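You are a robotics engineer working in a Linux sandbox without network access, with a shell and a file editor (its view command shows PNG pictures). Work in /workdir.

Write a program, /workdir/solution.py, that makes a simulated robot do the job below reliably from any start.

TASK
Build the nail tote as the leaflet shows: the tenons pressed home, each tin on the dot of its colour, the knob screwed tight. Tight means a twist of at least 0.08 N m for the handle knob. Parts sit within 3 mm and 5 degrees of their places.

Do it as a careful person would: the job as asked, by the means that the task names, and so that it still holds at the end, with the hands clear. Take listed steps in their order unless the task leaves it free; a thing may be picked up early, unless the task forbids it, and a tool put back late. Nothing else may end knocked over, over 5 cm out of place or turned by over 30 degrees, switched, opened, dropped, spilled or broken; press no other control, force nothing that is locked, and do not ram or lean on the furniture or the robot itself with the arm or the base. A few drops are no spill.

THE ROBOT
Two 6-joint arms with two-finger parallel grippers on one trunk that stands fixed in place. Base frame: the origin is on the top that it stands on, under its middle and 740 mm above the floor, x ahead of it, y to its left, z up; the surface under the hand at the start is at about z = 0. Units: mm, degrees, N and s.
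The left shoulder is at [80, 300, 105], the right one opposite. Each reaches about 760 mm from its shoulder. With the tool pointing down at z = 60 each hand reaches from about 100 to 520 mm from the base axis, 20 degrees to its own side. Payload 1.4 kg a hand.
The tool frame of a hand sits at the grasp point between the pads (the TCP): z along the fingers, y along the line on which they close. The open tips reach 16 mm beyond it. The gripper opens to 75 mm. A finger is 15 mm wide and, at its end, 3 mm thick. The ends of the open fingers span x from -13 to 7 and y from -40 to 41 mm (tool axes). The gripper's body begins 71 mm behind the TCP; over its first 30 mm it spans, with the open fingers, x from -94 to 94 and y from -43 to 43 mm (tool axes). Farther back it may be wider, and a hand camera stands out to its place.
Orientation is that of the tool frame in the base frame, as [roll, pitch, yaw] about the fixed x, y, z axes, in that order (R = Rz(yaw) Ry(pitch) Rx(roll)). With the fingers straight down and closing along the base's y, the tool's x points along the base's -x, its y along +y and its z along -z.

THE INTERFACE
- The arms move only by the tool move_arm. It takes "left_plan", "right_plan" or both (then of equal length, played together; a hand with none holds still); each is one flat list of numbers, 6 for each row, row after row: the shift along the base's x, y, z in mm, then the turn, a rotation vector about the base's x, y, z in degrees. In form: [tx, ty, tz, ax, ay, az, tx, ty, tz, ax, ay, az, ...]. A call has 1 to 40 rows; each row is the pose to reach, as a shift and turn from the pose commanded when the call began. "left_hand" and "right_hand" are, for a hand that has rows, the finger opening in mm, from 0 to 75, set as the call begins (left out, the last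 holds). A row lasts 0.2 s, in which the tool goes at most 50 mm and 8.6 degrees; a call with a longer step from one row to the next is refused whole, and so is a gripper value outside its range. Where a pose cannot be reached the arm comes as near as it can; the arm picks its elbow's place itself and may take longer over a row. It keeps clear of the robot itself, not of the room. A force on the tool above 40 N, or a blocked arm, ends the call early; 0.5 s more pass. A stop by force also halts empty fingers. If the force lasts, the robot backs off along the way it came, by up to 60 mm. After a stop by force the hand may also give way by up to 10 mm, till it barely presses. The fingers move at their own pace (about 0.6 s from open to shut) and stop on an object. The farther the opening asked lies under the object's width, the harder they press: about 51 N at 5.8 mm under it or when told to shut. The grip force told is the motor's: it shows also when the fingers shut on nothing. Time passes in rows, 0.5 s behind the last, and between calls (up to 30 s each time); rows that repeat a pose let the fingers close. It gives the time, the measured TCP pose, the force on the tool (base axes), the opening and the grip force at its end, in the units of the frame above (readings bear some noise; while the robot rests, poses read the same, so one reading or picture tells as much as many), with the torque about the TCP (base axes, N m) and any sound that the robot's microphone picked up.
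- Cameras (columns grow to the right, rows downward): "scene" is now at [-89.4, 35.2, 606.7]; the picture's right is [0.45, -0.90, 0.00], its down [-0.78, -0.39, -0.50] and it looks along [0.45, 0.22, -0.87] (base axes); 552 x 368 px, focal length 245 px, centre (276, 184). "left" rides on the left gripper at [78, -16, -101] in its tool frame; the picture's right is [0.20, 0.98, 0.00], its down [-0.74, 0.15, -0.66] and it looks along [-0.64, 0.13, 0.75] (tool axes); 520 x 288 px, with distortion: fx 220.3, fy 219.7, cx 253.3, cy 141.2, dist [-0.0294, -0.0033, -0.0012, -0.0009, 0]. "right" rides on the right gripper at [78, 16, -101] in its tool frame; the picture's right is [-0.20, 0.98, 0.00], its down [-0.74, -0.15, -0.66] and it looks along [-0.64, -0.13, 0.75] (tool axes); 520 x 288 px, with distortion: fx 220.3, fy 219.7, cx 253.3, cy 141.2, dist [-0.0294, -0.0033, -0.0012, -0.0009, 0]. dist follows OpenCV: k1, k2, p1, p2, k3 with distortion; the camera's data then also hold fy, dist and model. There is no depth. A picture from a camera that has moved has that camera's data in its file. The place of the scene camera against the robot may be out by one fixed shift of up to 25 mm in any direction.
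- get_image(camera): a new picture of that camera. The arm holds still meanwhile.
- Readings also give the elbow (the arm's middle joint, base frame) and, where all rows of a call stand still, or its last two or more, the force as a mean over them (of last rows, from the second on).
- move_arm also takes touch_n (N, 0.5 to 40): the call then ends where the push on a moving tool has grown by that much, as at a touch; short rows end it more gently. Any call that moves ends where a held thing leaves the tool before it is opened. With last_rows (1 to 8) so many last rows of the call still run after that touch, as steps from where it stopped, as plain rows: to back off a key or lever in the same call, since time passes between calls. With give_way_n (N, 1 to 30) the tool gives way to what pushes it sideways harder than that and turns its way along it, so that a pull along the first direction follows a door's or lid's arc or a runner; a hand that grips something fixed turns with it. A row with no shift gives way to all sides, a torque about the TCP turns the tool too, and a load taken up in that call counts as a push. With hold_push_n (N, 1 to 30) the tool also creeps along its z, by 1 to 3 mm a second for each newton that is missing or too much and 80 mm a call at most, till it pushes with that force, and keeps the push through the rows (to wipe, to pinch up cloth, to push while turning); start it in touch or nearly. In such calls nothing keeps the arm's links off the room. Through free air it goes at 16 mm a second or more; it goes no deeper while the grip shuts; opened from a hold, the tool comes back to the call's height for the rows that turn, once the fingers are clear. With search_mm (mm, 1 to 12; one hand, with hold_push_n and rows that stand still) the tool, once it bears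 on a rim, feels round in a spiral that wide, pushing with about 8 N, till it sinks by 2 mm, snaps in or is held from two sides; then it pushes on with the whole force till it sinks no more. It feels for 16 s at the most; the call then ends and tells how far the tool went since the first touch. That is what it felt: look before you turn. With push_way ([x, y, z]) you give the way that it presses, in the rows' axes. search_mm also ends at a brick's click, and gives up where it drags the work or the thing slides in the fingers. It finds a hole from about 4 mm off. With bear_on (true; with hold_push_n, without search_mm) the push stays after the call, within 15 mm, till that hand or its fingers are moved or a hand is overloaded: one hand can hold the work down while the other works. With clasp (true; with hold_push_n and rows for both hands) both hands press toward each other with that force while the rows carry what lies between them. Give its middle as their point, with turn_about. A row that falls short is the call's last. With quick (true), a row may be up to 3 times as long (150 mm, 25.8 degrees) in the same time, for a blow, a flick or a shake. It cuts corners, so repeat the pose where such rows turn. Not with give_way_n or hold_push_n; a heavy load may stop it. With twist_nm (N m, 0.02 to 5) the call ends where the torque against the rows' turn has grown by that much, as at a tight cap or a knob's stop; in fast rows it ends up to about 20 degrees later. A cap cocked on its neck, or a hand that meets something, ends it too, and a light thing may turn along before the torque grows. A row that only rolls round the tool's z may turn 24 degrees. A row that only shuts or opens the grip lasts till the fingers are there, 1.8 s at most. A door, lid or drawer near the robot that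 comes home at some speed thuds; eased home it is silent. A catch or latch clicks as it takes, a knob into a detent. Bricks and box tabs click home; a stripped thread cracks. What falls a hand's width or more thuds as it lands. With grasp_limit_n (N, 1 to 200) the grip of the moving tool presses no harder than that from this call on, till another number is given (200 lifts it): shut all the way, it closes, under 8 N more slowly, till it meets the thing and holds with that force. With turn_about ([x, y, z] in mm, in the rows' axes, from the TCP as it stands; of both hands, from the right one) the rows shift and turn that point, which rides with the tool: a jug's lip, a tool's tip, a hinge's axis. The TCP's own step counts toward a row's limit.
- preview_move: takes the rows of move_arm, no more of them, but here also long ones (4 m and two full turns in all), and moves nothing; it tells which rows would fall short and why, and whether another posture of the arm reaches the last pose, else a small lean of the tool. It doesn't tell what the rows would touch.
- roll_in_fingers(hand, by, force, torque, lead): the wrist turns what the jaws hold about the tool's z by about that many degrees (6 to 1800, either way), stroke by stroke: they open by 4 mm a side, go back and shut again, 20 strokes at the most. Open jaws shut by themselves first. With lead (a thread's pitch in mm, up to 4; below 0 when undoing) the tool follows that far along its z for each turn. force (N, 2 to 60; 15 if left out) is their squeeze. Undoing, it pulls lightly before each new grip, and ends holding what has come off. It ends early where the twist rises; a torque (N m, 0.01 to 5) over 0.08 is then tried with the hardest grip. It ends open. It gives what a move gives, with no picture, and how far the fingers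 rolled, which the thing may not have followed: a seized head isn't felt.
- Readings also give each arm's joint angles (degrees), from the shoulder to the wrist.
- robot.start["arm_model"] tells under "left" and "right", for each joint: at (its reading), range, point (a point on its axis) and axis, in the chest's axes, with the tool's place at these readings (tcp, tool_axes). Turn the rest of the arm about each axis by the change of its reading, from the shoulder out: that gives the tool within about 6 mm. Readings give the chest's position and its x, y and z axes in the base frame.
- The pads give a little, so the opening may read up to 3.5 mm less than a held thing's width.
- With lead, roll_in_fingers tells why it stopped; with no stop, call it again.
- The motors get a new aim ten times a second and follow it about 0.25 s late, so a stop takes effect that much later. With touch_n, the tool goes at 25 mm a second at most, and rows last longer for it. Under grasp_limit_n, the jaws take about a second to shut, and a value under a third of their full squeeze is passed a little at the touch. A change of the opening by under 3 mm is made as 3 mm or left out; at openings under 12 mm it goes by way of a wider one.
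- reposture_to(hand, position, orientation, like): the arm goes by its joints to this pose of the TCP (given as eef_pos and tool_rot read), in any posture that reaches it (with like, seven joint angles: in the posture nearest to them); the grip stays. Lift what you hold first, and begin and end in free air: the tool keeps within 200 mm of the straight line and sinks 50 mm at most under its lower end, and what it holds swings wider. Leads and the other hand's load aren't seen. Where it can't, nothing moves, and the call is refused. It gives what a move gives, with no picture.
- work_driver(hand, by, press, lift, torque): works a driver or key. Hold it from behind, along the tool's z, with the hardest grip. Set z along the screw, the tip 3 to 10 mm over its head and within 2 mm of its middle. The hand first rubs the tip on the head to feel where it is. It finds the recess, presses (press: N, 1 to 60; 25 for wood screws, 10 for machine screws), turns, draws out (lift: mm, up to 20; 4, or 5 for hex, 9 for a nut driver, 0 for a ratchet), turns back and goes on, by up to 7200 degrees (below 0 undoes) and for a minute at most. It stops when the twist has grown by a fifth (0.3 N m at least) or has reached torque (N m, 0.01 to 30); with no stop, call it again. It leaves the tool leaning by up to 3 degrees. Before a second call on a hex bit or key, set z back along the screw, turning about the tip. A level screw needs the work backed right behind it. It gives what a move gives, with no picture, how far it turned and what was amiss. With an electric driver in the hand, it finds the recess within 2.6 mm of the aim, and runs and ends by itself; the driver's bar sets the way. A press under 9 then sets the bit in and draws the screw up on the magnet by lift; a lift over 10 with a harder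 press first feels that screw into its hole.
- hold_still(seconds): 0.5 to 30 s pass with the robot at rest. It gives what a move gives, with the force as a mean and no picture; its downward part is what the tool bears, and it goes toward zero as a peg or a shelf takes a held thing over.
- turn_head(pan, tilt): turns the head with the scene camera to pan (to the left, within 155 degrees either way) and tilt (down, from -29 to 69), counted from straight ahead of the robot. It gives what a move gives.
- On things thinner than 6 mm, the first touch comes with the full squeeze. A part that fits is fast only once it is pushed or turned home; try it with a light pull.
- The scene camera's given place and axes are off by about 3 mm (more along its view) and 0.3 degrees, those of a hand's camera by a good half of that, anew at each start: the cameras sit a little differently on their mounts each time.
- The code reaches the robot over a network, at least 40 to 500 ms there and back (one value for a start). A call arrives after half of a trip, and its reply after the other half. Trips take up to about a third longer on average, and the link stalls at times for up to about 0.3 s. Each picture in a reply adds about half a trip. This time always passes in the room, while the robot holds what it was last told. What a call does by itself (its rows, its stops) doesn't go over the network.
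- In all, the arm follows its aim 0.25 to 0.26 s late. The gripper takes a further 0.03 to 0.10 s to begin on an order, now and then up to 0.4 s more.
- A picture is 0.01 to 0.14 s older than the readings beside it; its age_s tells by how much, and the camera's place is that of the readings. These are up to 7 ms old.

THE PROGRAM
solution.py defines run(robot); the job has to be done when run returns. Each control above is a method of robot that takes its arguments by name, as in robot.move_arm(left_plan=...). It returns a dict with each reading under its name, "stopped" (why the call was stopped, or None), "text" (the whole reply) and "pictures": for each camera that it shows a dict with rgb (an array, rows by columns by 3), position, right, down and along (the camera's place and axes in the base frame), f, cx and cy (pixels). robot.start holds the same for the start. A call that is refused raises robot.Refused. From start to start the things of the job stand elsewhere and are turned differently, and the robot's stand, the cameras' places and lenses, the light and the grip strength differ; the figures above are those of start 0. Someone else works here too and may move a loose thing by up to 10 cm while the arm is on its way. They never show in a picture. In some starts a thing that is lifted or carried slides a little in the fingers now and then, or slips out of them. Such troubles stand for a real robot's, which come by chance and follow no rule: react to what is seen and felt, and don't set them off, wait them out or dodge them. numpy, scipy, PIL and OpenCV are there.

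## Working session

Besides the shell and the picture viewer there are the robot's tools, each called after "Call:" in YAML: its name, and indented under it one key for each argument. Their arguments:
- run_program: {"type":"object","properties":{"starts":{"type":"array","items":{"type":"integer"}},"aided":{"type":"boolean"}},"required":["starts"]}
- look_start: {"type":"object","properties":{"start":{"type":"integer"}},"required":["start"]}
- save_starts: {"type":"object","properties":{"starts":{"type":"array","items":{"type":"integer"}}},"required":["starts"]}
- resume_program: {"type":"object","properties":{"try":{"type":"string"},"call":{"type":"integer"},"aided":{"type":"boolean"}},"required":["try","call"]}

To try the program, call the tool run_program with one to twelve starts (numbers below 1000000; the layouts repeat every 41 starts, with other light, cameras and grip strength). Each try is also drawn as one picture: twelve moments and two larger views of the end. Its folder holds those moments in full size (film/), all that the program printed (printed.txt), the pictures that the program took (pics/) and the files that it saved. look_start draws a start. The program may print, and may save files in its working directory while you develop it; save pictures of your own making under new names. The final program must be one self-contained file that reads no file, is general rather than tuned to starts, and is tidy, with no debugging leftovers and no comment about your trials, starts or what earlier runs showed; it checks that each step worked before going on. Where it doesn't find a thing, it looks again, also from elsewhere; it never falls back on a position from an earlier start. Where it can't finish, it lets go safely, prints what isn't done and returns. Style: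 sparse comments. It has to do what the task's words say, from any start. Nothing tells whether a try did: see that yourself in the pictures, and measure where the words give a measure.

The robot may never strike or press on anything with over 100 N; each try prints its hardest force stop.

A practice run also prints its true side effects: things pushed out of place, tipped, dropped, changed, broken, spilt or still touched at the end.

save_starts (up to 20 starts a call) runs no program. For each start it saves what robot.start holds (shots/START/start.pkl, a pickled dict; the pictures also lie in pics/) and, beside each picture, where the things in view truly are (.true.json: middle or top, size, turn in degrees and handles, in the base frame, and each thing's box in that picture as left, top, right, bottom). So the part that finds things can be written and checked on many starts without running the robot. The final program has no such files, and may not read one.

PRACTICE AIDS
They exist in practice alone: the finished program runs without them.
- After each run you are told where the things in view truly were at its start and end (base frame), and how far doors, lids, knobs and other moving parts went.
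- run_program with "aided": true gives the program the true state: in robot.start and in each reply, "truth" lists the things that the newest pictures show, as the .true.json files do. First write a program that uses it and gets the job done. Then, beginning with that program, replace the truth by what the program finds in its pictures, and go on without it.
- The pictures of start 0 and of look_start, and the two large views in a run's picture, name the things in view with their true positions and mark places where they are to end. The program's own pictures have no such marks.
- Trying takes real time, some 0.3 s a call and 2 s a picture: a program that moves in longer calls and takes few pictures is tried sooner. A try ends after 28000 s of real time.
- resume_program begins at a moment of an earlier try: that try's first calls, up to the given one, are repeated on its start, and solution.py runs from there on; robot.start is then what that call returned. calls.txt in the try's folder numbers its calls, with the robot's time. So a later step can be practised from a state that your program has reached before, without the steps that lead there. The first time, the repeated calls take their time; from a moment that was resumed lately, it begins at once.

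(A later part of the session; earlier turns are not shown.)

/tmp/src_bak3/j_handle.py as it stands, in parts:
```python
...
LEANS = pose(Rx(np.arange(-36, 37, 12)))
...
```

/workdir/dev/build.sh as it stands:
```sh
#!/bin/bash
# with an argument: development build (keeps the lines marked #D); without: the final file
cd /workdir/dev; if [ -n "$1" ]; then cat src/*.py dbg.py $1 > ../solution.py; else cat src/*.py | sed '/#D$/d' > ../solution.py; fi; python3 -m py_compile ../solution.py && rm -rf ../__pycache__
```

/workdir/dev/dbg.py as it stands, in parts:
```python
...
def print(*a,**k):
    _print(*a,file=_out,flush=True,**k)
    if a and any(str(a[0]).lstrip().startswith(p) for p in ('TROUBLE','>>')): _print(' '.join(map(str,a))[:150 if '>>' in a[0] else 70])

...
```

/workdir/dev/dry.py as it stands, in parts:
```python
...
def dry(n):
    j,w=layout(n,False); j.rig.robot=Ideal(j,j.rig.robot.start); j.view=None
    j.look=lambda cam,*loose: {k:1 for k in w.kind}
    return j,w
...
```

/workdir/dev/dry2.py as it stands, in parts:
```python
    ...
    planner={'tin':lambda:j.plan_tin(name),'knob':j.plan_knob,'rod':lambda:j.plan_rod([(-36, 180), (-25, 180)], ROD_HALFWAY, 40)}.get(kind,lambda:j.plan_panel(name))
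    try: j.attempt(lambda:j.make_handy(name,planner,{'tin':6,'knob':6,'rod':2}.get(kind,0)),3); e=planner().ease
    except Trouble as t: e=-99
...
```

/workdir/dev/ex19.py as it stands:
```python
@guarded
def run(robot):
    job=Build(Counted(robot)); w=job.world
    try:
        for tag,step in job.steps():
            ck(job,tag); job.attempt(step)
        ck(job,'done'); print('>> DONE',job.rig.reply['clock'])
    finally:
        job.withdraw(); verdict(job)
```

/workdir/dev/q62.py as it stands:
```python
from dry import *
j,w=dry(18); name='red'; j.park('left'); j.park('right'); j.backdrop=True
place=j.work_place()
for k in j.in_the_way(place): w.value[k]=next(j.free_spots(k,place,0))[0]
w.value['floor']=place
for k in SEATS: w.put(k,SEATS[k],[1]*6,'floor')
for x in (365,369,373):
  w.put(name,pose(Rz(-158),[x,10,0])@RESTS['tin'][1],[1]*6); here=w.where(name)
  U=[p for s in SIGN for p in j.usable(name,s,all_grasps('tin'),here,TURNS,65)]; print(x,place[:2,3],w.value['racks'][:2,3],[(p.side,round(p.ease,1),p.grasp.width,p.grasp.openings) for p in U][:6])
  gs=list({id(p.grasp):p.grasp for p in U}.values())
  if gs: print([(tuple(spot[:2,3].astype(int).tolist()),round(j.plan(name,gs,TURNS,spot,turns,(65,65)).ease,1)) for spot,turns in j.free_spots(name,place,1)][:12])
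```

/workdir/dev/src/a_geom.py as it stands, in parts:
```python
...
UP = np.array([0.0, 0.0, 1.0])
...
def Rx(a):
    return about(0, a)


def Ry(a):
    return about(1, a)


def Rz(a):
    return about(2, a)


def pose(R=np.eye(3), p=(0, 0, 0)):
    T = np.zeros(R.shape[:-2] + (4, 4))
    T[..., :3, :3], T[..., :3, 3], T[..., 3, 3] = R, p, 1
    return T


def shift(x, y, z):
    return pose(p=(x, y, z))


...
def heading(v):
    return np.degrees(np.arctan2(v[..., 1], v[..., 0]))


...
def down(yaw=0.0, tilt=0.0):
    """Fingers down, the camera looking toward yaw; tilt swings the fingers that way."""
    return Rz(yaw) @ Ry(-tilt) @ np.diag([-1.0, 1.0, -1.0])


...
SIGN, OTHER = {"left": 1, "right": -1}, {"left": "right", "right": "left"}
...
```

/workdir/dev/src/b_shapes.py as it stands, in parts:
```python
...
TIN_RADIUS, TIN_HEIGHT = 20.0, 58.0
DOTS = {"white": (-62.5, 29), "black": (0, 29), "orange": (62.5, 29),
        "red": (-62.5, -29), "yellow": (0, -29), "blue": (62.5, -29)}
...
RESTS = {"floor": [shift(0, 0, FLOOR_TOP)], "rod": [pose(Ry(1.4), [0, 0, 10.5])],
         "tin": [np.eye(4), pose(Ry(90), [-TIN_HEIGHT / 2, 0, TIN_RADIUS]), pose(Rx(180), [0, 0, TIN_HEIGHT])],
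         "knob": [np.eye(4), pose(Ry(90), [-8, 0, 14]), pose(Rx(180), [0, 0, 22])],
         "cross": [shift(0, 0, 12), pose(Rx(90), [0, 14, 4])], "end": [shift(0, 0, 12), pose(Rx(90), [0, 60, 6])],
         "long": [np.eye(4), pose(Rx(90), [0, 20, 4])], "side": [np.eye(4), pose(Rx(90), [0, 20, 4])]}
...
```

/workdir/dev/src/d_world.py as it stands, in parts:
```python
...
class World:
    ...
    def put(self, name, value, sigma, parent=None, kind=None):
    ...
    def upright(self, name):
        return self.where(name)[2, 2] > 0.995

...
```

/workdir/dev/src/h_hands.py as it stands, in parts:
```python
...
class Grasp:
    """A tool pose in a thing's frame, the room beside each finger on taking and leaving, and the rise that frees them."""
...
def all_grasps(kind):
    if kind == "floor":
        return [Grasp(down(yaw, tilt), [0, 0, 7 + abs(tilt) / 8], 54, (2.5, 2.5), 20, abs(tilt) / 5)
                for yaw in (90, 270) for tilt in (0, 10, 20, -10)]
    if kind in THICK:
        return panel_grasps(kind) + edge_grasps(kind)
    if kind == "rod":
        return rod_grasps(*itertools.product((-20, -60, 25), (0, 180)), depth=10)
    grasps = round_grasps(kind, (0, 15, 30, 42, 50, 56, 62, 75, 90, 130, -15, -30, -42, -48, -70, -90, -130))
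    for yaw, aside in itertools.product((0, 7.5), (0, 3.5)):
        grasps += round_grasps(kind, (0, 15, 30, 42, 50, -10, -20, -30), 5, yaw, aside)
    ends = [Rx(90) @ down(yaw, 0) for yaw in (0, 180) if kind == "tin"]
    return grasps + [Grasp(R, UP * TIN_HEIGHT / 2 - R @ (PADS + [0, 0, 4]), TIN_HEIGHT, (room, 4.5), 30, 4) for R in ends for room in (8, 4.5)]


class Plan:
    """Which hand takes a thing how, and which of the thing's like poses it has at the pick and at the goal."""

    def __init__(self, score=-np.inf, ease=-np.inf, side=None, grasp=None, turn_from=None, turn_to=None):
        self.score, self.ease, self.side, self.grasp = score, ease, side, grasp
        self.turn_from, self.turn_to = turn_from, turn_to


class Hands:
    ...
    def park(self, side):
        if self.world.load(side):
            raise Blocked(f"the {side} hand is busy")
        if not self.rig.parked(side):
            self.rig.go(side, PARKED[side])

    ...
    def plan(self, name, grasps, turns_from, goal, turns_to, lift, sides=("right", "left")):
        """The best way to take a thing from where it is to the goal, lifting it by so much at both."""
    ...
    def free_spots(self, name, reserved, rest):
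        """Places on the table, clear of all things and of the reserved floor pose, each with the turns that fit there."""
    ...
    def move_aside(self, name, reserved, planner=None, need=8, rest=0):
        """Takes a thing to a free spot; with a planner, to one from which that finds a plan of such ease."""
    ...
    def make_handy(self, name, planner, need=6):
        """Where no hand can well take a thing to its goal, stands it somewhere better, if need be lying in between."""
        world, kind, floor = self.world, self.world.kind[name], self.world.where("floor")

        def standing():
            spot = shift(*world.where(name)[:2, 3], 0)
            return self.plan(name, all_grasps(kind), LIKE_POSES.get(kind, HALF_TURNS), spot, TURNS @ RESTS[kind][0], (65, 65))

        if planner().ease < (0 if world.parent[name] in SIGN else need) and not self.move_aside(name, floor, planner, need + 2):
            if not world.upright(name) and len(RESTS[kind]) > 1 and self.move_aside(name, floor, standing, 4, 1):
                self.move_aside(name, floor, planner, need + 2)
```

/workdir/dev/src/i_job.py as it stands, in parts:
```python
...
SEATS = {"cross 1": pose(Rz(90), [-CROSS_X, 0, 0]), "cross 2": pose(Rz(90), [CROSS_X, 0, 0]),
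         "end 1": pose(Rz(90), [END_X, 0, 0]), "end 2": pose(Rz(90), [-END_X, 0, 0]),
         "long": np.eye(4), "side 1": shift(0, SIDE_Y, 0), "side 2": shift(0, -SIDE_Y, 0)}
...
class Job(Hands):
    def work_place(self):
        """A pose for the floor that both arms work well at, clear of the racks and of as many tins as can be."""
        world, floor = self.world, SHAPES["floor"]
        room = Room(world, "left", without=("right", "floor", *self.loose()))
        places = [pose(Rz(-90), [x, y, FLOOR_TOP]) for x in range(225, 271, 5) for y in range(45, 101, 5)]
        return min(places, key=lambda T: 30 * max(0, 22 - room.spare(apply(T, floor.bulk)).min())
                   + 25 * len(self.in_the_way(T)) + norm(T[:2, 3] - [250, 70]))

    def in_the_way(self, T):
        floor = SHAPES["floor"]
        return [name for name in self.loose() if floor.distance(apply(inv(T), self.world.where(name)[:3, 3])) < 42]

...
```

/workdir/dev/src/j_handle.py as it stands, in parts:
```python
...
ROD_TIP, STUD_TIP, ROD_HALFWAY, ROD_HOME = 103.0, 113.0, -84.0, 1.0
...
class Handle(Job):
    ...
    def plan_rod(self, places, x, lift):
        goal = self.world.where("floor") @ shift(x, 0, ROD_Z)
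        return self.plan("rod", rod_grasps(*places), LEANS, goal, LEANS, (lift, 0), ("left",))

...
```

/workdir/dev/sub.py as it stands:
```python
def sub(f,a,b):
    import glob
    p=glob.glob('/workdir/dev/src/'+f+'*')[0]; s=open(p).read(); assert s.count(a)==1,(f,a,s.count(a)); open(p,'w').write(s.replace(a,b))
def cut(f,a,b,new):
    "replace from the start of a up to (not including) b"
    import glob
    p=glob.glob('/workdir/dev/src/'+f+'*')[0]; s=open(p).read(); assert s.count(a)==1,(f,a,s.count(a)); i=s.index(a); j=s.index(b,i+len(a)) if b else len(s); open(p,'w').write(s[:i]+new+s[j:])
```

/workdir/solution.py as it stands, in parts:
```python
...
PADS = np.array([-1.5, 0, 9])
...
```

```bash
cd /workdir/dev; export OMP_NUM_THREADS=1; cat > _e.py <<'E'
from sub import *
cut('h_hands','    ends = [Rx(90) @ down(yaw, 0)','class Plan','''    for yaw, tilt, room in itertools.product((90, 270), (0, 25), (8, 4.5)) if kind == "tin" else ():
        R = Ry(-90) @ down(yaw, tilt)
        grasps.append(Grasp(R, UP * TIN_HEIGHT / 2 - R @ (PADS + [0, 0, 4]), TIN_HEIGHT, (room, 4.5), 30, 4))
    return grasps


''')
E
python3 _e.py; python3 q62.py | cut -c1-400;  (timeout 550 python3 dry2.py 3 40 white blue red 2>&1 | grep -A1 "ease -" | cut -c1-200) & (timeout 550 python3 dry2.py 4 40 knob rod 2>&1 | grep -A1 "ease -" | cut -c1-200); wait
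```

```text
365 [255.  85.] [435. 140.] [('right', np.float64(3.1), 58.0, (67.0, 67.0)), ('right', np.float64(2.2), 58.0, (67.0, 67.0))]
[((100, -100), np.float64(3.1)), ((300, -120), np.float64(3.1)), ((160, -200), np.float64(3.1)), ((320, -120), np.float64(3.1)), ((140, -160), np.float64(3.1)), ((140, -140), np.float64(3.1)), ((60, -120), np.float64(3.1)), ((160, -180), np.float64(3.1)), ((120, -80), np.float64(3.1)), ((80, -80), np.float64(3.1)), ((300, -300), np.float64(3.1)), ((320, -300), np.float64(3.1))]
369 [255.  85.] [435. 140.] [('left', np.float64(3.8), 58.0, (67.0, 67.0)), ('left', np.float64(1.3), 58.0, (67.0, 67.0)), ('left', np.float64(3.8), 58.0, (67.0, 67.0)), ('left', np.float64(5.1), 58.0, (67.0, 67.0)), ('right', np.float64(3.1), 58.0, (74.0, 67.0)), ('right', np.float64(2.4), 58.0, (74.0, 67.0))]
[((100, -100), np.float64(5.1)), ((300, -120), np.float64(5.1)), ((160, -200), np.float64(5.1)), ((320, -120), np.float64(5.1)), ((140, -160), np.float64(5.1)), ((140, -140), np.float64(5.1)), ((60, -120), np.float64(5.1)), ((160, -180), np.float64(5.1)), ((120, -80), np.float64(5.1)), ((80, -80), np.float64(5.1)), ((300, -300), np.float64(3.1)), ((320, -300), np.float64(3.1))]
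373 [255.  85.] [435. 140.] [('left', np.float64(5.2), 58.0, (74.0, 67.0)), ('left', np.float64(3.0), 58.0, (74.0, 67.0)), ('left', np.float64(10.4), 58.0, (67.0, 67.0)), ('left', np.float64(5.2), 58.0, (67.0, 67.0)), ('left', np.float64(3.9), 58.0, (74.0, 67.0)), ('left', np.float64(3.0), 58.0, (74.0, 67.0))]
[((100, -100), np.float64(10.4)), ((300, -120), np.float64(9.2)), ((160, -200), np.float64(9.2)), ((320, -120), np.float64(9.2)), ((140, -160), np.float64(9.2)), ((140, -140), np.float64(9.2)), ((60, -120), np.float64(10.4)), ((160, -180), np.float64(9.2)), ((120, -80), np.float64(10.4)), ((80, -80), np.float64(10.4)), ((300, -300), np.float64(2.2)), ((320, -300), np.float64(2.2))]
0 rod [255. 203.] 0 yaw -8 ease -5.7 cpu 7 []
    tilt 1 picks r-2@10/10 l5@10/0 l3@10/10 l-1@9/20 l-1@8/30 l1@10/-10 r-2@10/0 | spots [40]
--
25 rod [406. 377.] 0 yaw 1 ease -69.4 cpu 14 []
    tilt 1 picks l38@10/0 l32@10/10 l25@9/20 l19@8/30 l4@10/-10 l40@10/0 l40@10/10 l32@9/20 l27@8/30 l19@10/-10 l25@10/0 l23@10/10 l16@9/20 l10@8/30 | spots [41]
26 knob [230. -68.] 0 yaw -24 ease -99.3 cpu 0 []
    tilt 90 picks r-1@19/30 l-2@3/130 r-2@14/-70 r-1@19/30 r-1@21/30 r-1@19/30 r-1@21/30 | spots [50, 50]
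--
0 rod [244. 222.] 0 yaw 2 ease -9.5 cpu 14 []
    tilt 1 picks l9@10/0 l6@10/10 l5@9/20 l-1@8/30 l3@10/-10 r-1@10/0 r-1@9/20 l7@10/0 l5@10/10 l2@9/20 l-1@8/30 l10@10/-10 l-1@10/-10 l9@10/0 l7@10/10 l7@9/20 l6@8/30 l9@10/-10 | spots [37]
28 knob [148.  -5.] 0 yaw 76 ease -214.3 cpu 0 []
    tilt 90 picks l-0@18/42 r-0@11/75 l-0@18/42 l-1@21/-20 l-1@19/-10 l-1@19/-20 | spots [50, 50]
--
2 rod [410. 403.] 0 yaw -15 ease -20.5 cpu 10 []
    tilt 1 picks l9@10/0 l24@10/10 l25@9/20 l19@8/30 l12@10/0 l8@10/10 l4@9/20 l2@8/30 l8@10/-10 l5@9/20 l10@8/30 | spots [41]
2 blue [ 253. -240.] 0 yaw -77 ease -77.3 cpu 4 []
    tilt 180 picks l-1@38/-90 l1@31/-130 l-1@29/90 l-1@29/90 r-1@29/-90 r-1@29/-90 | spots [24, 24]
--
21 red [ 554. -181.] 0 yaw 171 ease -61.7 cpu 0 []
    tilt 180 picks l-2@40/-70 r-1@38/-90 r-0@29/90 r-0@29/90 r-2@29/-90 r-2@29/-90 | spots [35, 35]
```

```bash
cd /workdir/dev; export OMP_NUM_THREADS=1; cat src/j_handle.py; cat > q63.py <<'E'
from dry import *
for n,xy,yaw in ((25,[406,377],1),(0,[244,222],2)):
  j,w=dry(n); name='rod'; j.park('left'); j.park('right'); j.backdrop=True
  place=j.work_place()
  for k in j.in_the_way(place): w.value[k]=next(j.free_spots(k,place,0))[0]
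  w.value['floor']=place
  for k in SEATS: w.put(k,SEATS[k],[1]*6,'floor')
  for k in DOTS: w.put(k,shift(*DOTS[k],0),[1]*6,'floor')
  T=pose(Rz(yaw),[*xy,0])@RESTS['rod'][0]; w.put(name,T,[1]*6); print(n,place[:2,3],w.value['racks'][:2,3])
  planner=lambda:j.plan_rod([(-36, 180), (-25, 180)], ROD_HALFWAY, 40)
  for spot,turns in list(j.free_spots(name,place,0))[::2]:
    out=[]
    for t in turns:
        w.value[name]=spot@t; b=planner().ease; w.value[name]=T
        if b>4: out.append('%.0f:%.0f/%.0f'%(heading(t[:,0]),j.plan(name,all_grasps('rod'),LEANS,spot,t[None],(65,65)).ease,b))
    if out: print(' ',spot[:2,3],*out)
E
python3 q63.py | cut -c1-200
```

```text
# ---------------------------------------------------------------- the handle

ROD_TIP, STUD_TIP, ROD_HALFWAY, ROD_HOME = 103.0, 113.0, -84.0, 1.0
ROLL_FROM, ROLL_TO = -15, 105


class Handle(Job):
    knob_started = False

    def rod_at(self, plan, tip, roll=0.0):
        """The tool pose that holds the rod level with the end of its shaft at this point of the tote."""
        return self.tool_for("rod", pose(Rx(roll), tip) @ shift(-ROD_TIP, 0, 0) @ plan.turn_to)

    def rod_tip(self):
        return apply(self.in_tote("rod"), [ROD_TIP, 0, 0])

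    def feed_rod(self, plan, x, pace=8):
        self.rig.line(plan.side, self.rod_at(plan, [x, 0, ROD_Z]), pace)
        self.world.doubt("floor", [2, 0.7, 0, 0, 0, 0.3])
        self.world.unsettle("rod", 0.7)
        self.look_both(plan.side)
        return self.rod_tip()[0]

    def wriggle_rod(self, plan, face):
        """Leans the rod's end lightly on the rim of the hole, and circles and rolls it until it slips in."""
        rig, side, aim = self.rig, plan.side, np.array([face + 4, 0, ROD_Z])
        tip, push = apply(self.world.value["rod"], [ROD_TIP, 0, 0]), 1.5 * self.world.where("floor")[:3, 0]
        rig.settle(side, self.rod_at(plan, aim - [7, 0, 0]), 0.8, tip, (1, 0.25, 1, 0.4, 0.4, 0.4), 3)
        log = [self.rod_tip() - [face, 0, ROD_Z]]  #D
        shares = (0.25, 0.5, 0.75, 1)
        rig.guide(side, [self.rod_at(plan, aim - [7 * (1 - t), 0, 0]) for t in shares], np.outer(shares, push), tip)
        for turns in np.arange(1, 31).reshape(3, 10) / 10:
            log.append(self.rod_tip() - [face, 0, ROD_Z])  #D
            if self.rod_tip()[0] > face + 5.5:
                break
            poses = [self.rod_at(plan, aim + Rx(360 * t)[1] * 1.7 * t, 9 * np.sin(2 * np.pi * t)) for t in turns]
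            rig.guide(side, poses, [push] * 10, tip)
        print("  wriggle", *log, self.rod_tip() - [face, 0, ROD_Z])  #D

    def thread_rod(self, plan, face, stop):
        """Feeds the held rod through the hole that opens at x = face, until its middle is at stop."""
        side = plan.side
        self.feed_rod(plan, self.rod_tip()[0])
        self.feed_rod(plan, face - 20)
        self.watch(OTHER[side], apply(self.world.where("floor"), [[face - k, 0, ROD_Z] for k in (15, 30, 60)]),
                   30 * SIGN[side], 40, 170, [self.rod_at(plan, [face + 16, 0, ROD_Z])])
        self.look_both(side)
        for attempt in range(9):
            for depth in (-14, -4)[attempt % 3 > 0:]:
                self.feed_rod(plan, face + depth)
            self.wriggle_rod(plan, face)
            if self.rod_tip()[0] > face + 3.5 and self.feed_rod(plan, face + 13, 4) > face + 8:
                break
        else:
            raise Trouble("the rod does not go through its hole")
        ends = [self.rod_at(plan, [x, 0, ROD_Z]) for x in np.linspace(face + 16, stop + ROD_TIP, 3)]
        self.watch(OTHER[side], apply(self.world.where("floor"), [[stop + STUD_TIP, 0, ROD_Z]]), 30 * SIGN[side], 40, 170, ends)
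        for spare in (5, 7, 9):
            self.feed_rod(plan, stop + ROD_TIP, 10)
            print("  rod", offset(self.in_tote("rod")))  #D
            if self.in_tote("rod")[0, 3] > stop - spare:
                return
        raise Trouble("the rod sticks in its hole")

    def plan_rod(self, places, x, lift):
        goal = self.world.where("floor") @ shift(x, 0, ROD_Z)
        return self.plan("rod", rod_grasps(*places), LEANS, goal, LEANS, (lift, 0), ("left",))

    def in_line(self, name):
        """Whether this is the rod or the knob, and at the handle's line."""
        x, y, z = self.rod_tip() if name == "rod" else self.in_tote(name)[:3, 3]
        return name in ("rod", "knob") and abs(x) < END_X + 45 and np.hypot(y, z - ROD_Z) < 15

    def start_rod(self):
        """Feeds the rod through the first end, as far as the hand can follow it."""
        world = self.world

        def planner():
            return self.plan_rod([(-36, 180), (-25, 180)], ROD_HALFWAY, 40)

        if not self.in_line("rod"):
            self.make_handy("rod", planner, 2)
        plan = planner()
        if not self.in_line("rod"):
            self.pick("rod", plan, 40)
            self.go(plan.side, self.rod_at(plan, [-END_X - 36, 0, ROD_Z]))
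        self.thread_rod(plan, -END_X - 6, ROD_HALFWAY)
        self.leave_rod()

    def leave_rod(self):
        x = self.in_tote("rod")[0, 3]
        if x < -15:
            self.world.put("rod", pose(Ry(2), [x, 0, ROD_Z]), [2, 1, 1, 0, 2.5, 2], "floor")
        else:
            self.world.put("rod", shift(ROD_HOME, 0, ROD_Z - 0.4), [1.5, 0.3, 0.2, 0, 0.1, 0.1], "floor")
        self.release("left")

    def fit_rod(self):
        if not self.in_line("rod") or self.world.load("left") and self.plans["left"].grasp.G[0, 3] < 0:
            self.start_rod()
        plan = self.plan_rod([(30, 0), (30, 180), (15, 0)], ROD_HOME, 0)
        self.take("rod", plan)
        self.thread_rod(plan, END_X - 6, ROD_HOME + 2)
        self.leave_rod()

    def knob_face(self):
        """The middle of the knob's flat face, in the right tool's frame."""
        held = self.world.load("right") == "knob"
        return (self.world.value["knob"] if held else inv(self.plans["right"].grasp.G))[:3, 3]

    def knob_at(self, gap, roll):
        """The right tool's pose with the knob's flat face this far from the rod's shoulder."""
        middle = pose(Ry(-90) @ Rz(roll + 180), [self.rod_tip()[0] + gap, 0, ROD_Z - 0.3])
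        return self.world.where("floor") @ middle @ shift(*-self.knob_face())

    def knob_gap(self):
        return self.in_tote("knob")[0, 3] - self.rod_tip()[0]

    def plan_knob(self):
        here = self.world.where("knob")
        return self.plan("knob", round_grasps("knob", (0,)), TURNS, here, TURNS, (60, 60), ("right",))

    def hold_rod(self):
        """The left hand keeps the rod from turning."""
        world = self.world
        grasps = rod_grasps((-62, 0), (-48, 180))
        self.take("rod", self.plan("rod", grasps, LEANS[2:5], world.where("rod"), STILL, (0, 0), ("left",)))

    def fit_knob(self):
        if self.world.parent["knob"] != "floor":
            self.start_knob()
        self.tighten_knob()

    def start_knob(self):
        """Sets the knob on the stud and turns it until a light pull no longer parts the two."""
        world, rig = self.world, self.rig
        if not self.in_line("knob"):
            self.make_handy("knob", self.plan_knob)
            self.pick("knob", self.plan_knob(), 60)
            self.look("right")
            self.go("right", self.knob_at(40, ROLL_TO))
            for roll in (ROLL_TO, 45, ROLL_FROM):
                rig.line("right", self.knob_at(40, roll), 35)
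                self.look("right")
        rig.line("right", self.knob_at(20, ROLL_FROM), 10)
        if not world.load("left"):
            self.watch("left", apply(world.where("floor"), [[x, 0, ROD_Z] for x in (112, 124)]), -75, 40, 150)
            self.look_both("left")
        self.knob_started = True
        self.hold_rod()
        axis = world.where("floor")[:3, 0]
        rig.press("left", 3 * axis)
        self.look("left")
        hold = world.where("left")
        for attempt in range(6):
            self.turn_knob_on(min(1.5 * attempt, 5), -(4 + attempt % 2) * axis)
            seated, gap = world.where("right"), self.knob_gap()
            rig.line("left", shift(*-9 * axis) @ hold, 3)
            a = self.knob_gap()  #D
            rig.line("right", shift(*9 * axis) @ seated, 3)
            caught = self.knob_gap() < gap + 6
            print("  knob", round(gap, 1), round(a, 1), round(self.knob_gap(), 1), rig.miss("left", hold)[:3], rig.miss("right", seated)[:3])  #D
            rig.line("right", seated if caught else self.knob_at(30, ROLL_FROM), 30)
            rig.line("left", hold, 3)
            if caught:
                return world.put("knob", pose(Ry(90), [END_X + 10, 0, ROD_Z]), [0.3, 0.3, 2, 0, 0, 0], "floor")
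            rig.press("left", 3 * axis)
        raise Trouble("the knob does not catch its thread")

    def turn_knob_on(self, radius, push):
        """One stroke with the knob pushed onto the stud, circling by radius to find it."""
        rig = self.rig
        for gap in (20, 13):
            rig.line("right", self.knob_at(gap, ROLL_FROM), 6)
            self.look("right")
            face = self.knob_face()
            rig.settle("right", self.knob_at(gap, ROLL_FROM), 0.7, face, (1, 0.25, 1, 0.4, 0.05, 0.4), 4)
        rig.guide("right", [self.knob_at(gap, ROLL_FROM) for gap in (12, 11, 10, 9, 8)], np.outer((0, 0, 0.5, 1, 1), push), face)
        for t in np.linspace(0, 1, 31)[1:].reshape(3, 10):
            circling = circle(radius, n=10) * np.sin(np.pi * np.minimum(1.5 * t, 1))[:, None]
            rolls = ROLL_FROM + (ROLL_TO - ROLL_FROM) * t
            rig.guide("right", [self.knob_at(8, roll) @ shift(*xy, 0) for roll, xy in zip(rolls, circling)], [push] * 10, face)

    def stroke(self, roll, opening, **options):
        rig, arm = self.rig, self.rig.arms["right"]
        start = heading((inv(self.knob_at(0, 0)) @ self.world.where("right"))[:, 0])
        path = [rig.reading_for("right", self.knob_at(0, start + (roll - start) * t)) for t in rig.easing(15)]
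        return rig.send("right", [arm.aim] * 3 + arm.lead(path), opening, **options)

    def tighten_knob(self):
        """Screws the knob on, stroke by stroke, until it has held against the twist three times running."""
        world, rig, arm = self.world, self.rig, self.rig.arms["right"]
        axis, tight = world.where("floor")[:3, 0], 0
        self.hold_rod()
        if norm(rig.miss("right", self.knob_at(0, 0), self.knob_face())[:3]) > 20:
            self.go("right", self.knob_at(40, ROLL_FROM), opening=44)
            self.look("right")
            rig.line("right", self.knob_at(0, ROLL_FROM), 8)
        for k in range(40):
            self.stroke(ROLL_FROM, 44)
            if k % 3 == 0:
                world.unsettle("floor", 0.7)
                self.look_both("right")
            rig.settle("right", self.knob_at(0, ROLL_FROM), 1.5, self.knob_face(), (1, 0.5, 1, 0.4, 0.05, 0.4), 2)
            stopped = self.stroke(ROLL_TO, 0, twist_nm=0.2)["stopped"]
            if arm.opening < 20:
                raise Dropped("knob")
            twist = (arm.torque - rig.arms["left"].torque) @ axis / 2
            print("  stroke", k, round(twist, 2), bool(stopped), arm.opening)  #D
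            tight = tight + 1 if stopped or twist > 0.13 else 0
            if tight == 3:
                break
        else:
            raise Trouble("the knob does not get tight")
        self.leave_knob()
        self.leave_rod()

    def leave_knob(self):
        self.rig.relax("right")
        self.rig.grip("right", 44)
        self.rig.line("right", self.world.where("right") @ shift(0, 0, -40), 14)


25 [235.  70.] [435. 240.]
0 [225.  70.] [335.  90.]
```

```bash
cd /workdir/dev; export OMP_NUM_THREADS=1; sed -i 's/if b>4:/if b>0:/' q63.py; python3 q63.py | cut -c1-150 | head -14; cat > q64.py <<'E'
from dry import *
out=[]
for n in range(30):
  j,w=dry(n); place=j.work_place()
  for s in SIGN: j.park(s)
  for k in j.in_the_way(place): w.value[k]=next(j.free_spots(k,place,0))[0]
  w.value['floor']=place
  for k in SEATS: w.put(k,SEATS[k],[1]*6,'floor')
  for k in DOTS: w.put(k,shift(*DOTS[k],0),[1]*6,'floor')
  p=j.plan_rod([(-36, 180), (-25, 180)], ROD_HALFWAY, 40); out.append('%d:%d,%d %.1f'%(n,*place[:2,3],p.ease))
print(*out,sep=' | ')
E
python3 q64.py
```

```text
25 [235.  70.] [435. 240.]
  [320. 300.] 105:38/4 120:7/4 -150:-15/4 -135:-11/4 -75:38/4 -60:38/4
  [300. 320.] 120:23/4 135:7/4 -165:-15/4 -150:-15/4 -135:-11/4 -45:38/4
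  [280. 280.] 135:-11/4 150:-17/4 165:-19/4 180:-15/4 -165:-15/4 -150:-15/4 -45:32/4
  [440.  60.] 45:19/4
  [240. 280.] 150:-15/4 165:-24/4 180:-16/4 -165:-15/4 -150:-11/4
  [360. 240.] 90:38/4 105:16/4 -90:28/4 -75:36/4
  [220. 280.] 30:20/1 165:-27/4 -165:-15/4 -150:-10/4
  [280. 260.] 150:-20/4 165:-20/4 180:-15/4 -165:-15/4
  [460.  20.] -120:-15/1
  [380. 100.] 90:4/4 105:-15/4 -90:38/4
  [400.  20.] 60:24/4 75:17/2 -120:17/4 -105:31/4
  [400.   0.] 60:16/2 -120:15/4 -105:24/4
  [380.  40.] 90:-10/2 105:-15/2 -90:24/2
0:225,70 14.1 | 1:250,70 13.4 | 2:225,70 12.9 | 3:260,70 13.1 | 4:250,75 13.8 | 5:250,45 16.1 | 6:250,70 13.4 | 7:250,70 13.4 | 8:250,70 13.4 | 9:250,70 13.4 | 10:250,70 13.4 | 11:250,70 13.4 | 12:250,70 13.4 | 13:250,70 13.4 | 14:250,70 13.4 | 15:250,70 13.4 | 16:240,90 13.2 | 17:235,80 12.0 | 18:255,85 18.3 | 19:250,90 16.5 | 20:250,70 13.4 | 21:265,70 15.0 | 22:250,45 14.6 | 23:250,70 13.4 | 24:250,80 16.9 | 25:235,70 14.6 | 26:250,70 13.4 | 27:245,70 14.6 | 28:245,75 11.7 | 29:250,70 13.4
```

```bash
cd /workdir/dev; export OMP_NUM_THREADS=1; cat > _e.py <<'E'
from sub import *
sub('j_handle','self.make_handy("rod", planner, 2)','self.make_handy("rod", planner, 1)')
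cut('h_hands','        if planner().ease < (0 if world.parent[name] in SIGN else need)',None,'''        if planner().ease >= (0 if world.parent[name] in SIGN else need) or self.move_aside(name, floor, planner, need + 2):
            return
        if not world.upright(name) and len(RESTS[kind]) > 1 and self.move_aside(name, floor, standing, 4, 1):
            self.move_aside(name, floor, planner, need + 2)
        if planner().ease < 0:
            self.move_aside(name, floor, planner, 1)


''')
E
python3 _e.py; sed -i "s/'rod':2}/'rod':1}/" dry2.py; tail -22 src/h_hands.py;  (timeout 550 python3 dry2.py 5 30 rod 2>&1 | grep -A1 "ease -" | cut -c1-200) & (timeout 550 python3 dry2.py 4 40 knob rod 2>&1 | grep -A1 "ease -" | cut -c1-200); wait; ./build.sh ex19.py
```

```text
                    self.put_down(name, plan, spot, 65)
                    return True
                turns = [T for T in turns if min(norm(offset(inv(T) @ plan.turn_to @ L)[3:]) for L in like) > 40]
                turns = np.array(turns)
        return False

    def make_handy(self, name, planner, need=6):
        """Where no hand can well take a thing to its goal, stands it somewhere better, if need be lying in between."""
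        world, kind, floor = self.world, self.world.kind[name], self.world.where("floor")

        def standing():
            spot = shift(*world.where(name)[:2, 3], 0)
            return self.plan(name, all_grasps(kind), LIKE_POSES.get(kind, HALF_TURNS), spot, TURNS @ RESTS[kind][0], (65, 65))

        if planner().ease >= (0 if world.parent[name] in SIGN else need) or self.move_aside(name, floor, planner, need + 2):
            return
        if not world.upright(name) and len(RESTS[kind]) > 1 and self.move_aside(name, floor, standing, 4, 1):
            self.move_aside(name, floor, planner, need + 2)
        if planner().ease < 0:
            self.move_aside(name, floor, planner, 1)


26 knob [230. -68.] 0 yaw -24 ease -99.3 cpu 0 []
    tilt 90 picks r-1@19/30 l-2@3/130 r-2@14/-70 r-1@19/30 r-1@21/30 r-1@19/30 r-1@21/30 | spots [50, 50]
--
28 knob [148.  -5.] 0 yaw 76 ease -214.3 cpu 0 []
    tilt 90 picks l-0@18/42 r-0@11/75 l-0@18/42 l-1@21/-20 l-1@19/-10 l-1@19/-20 | spots [50, 50]
```

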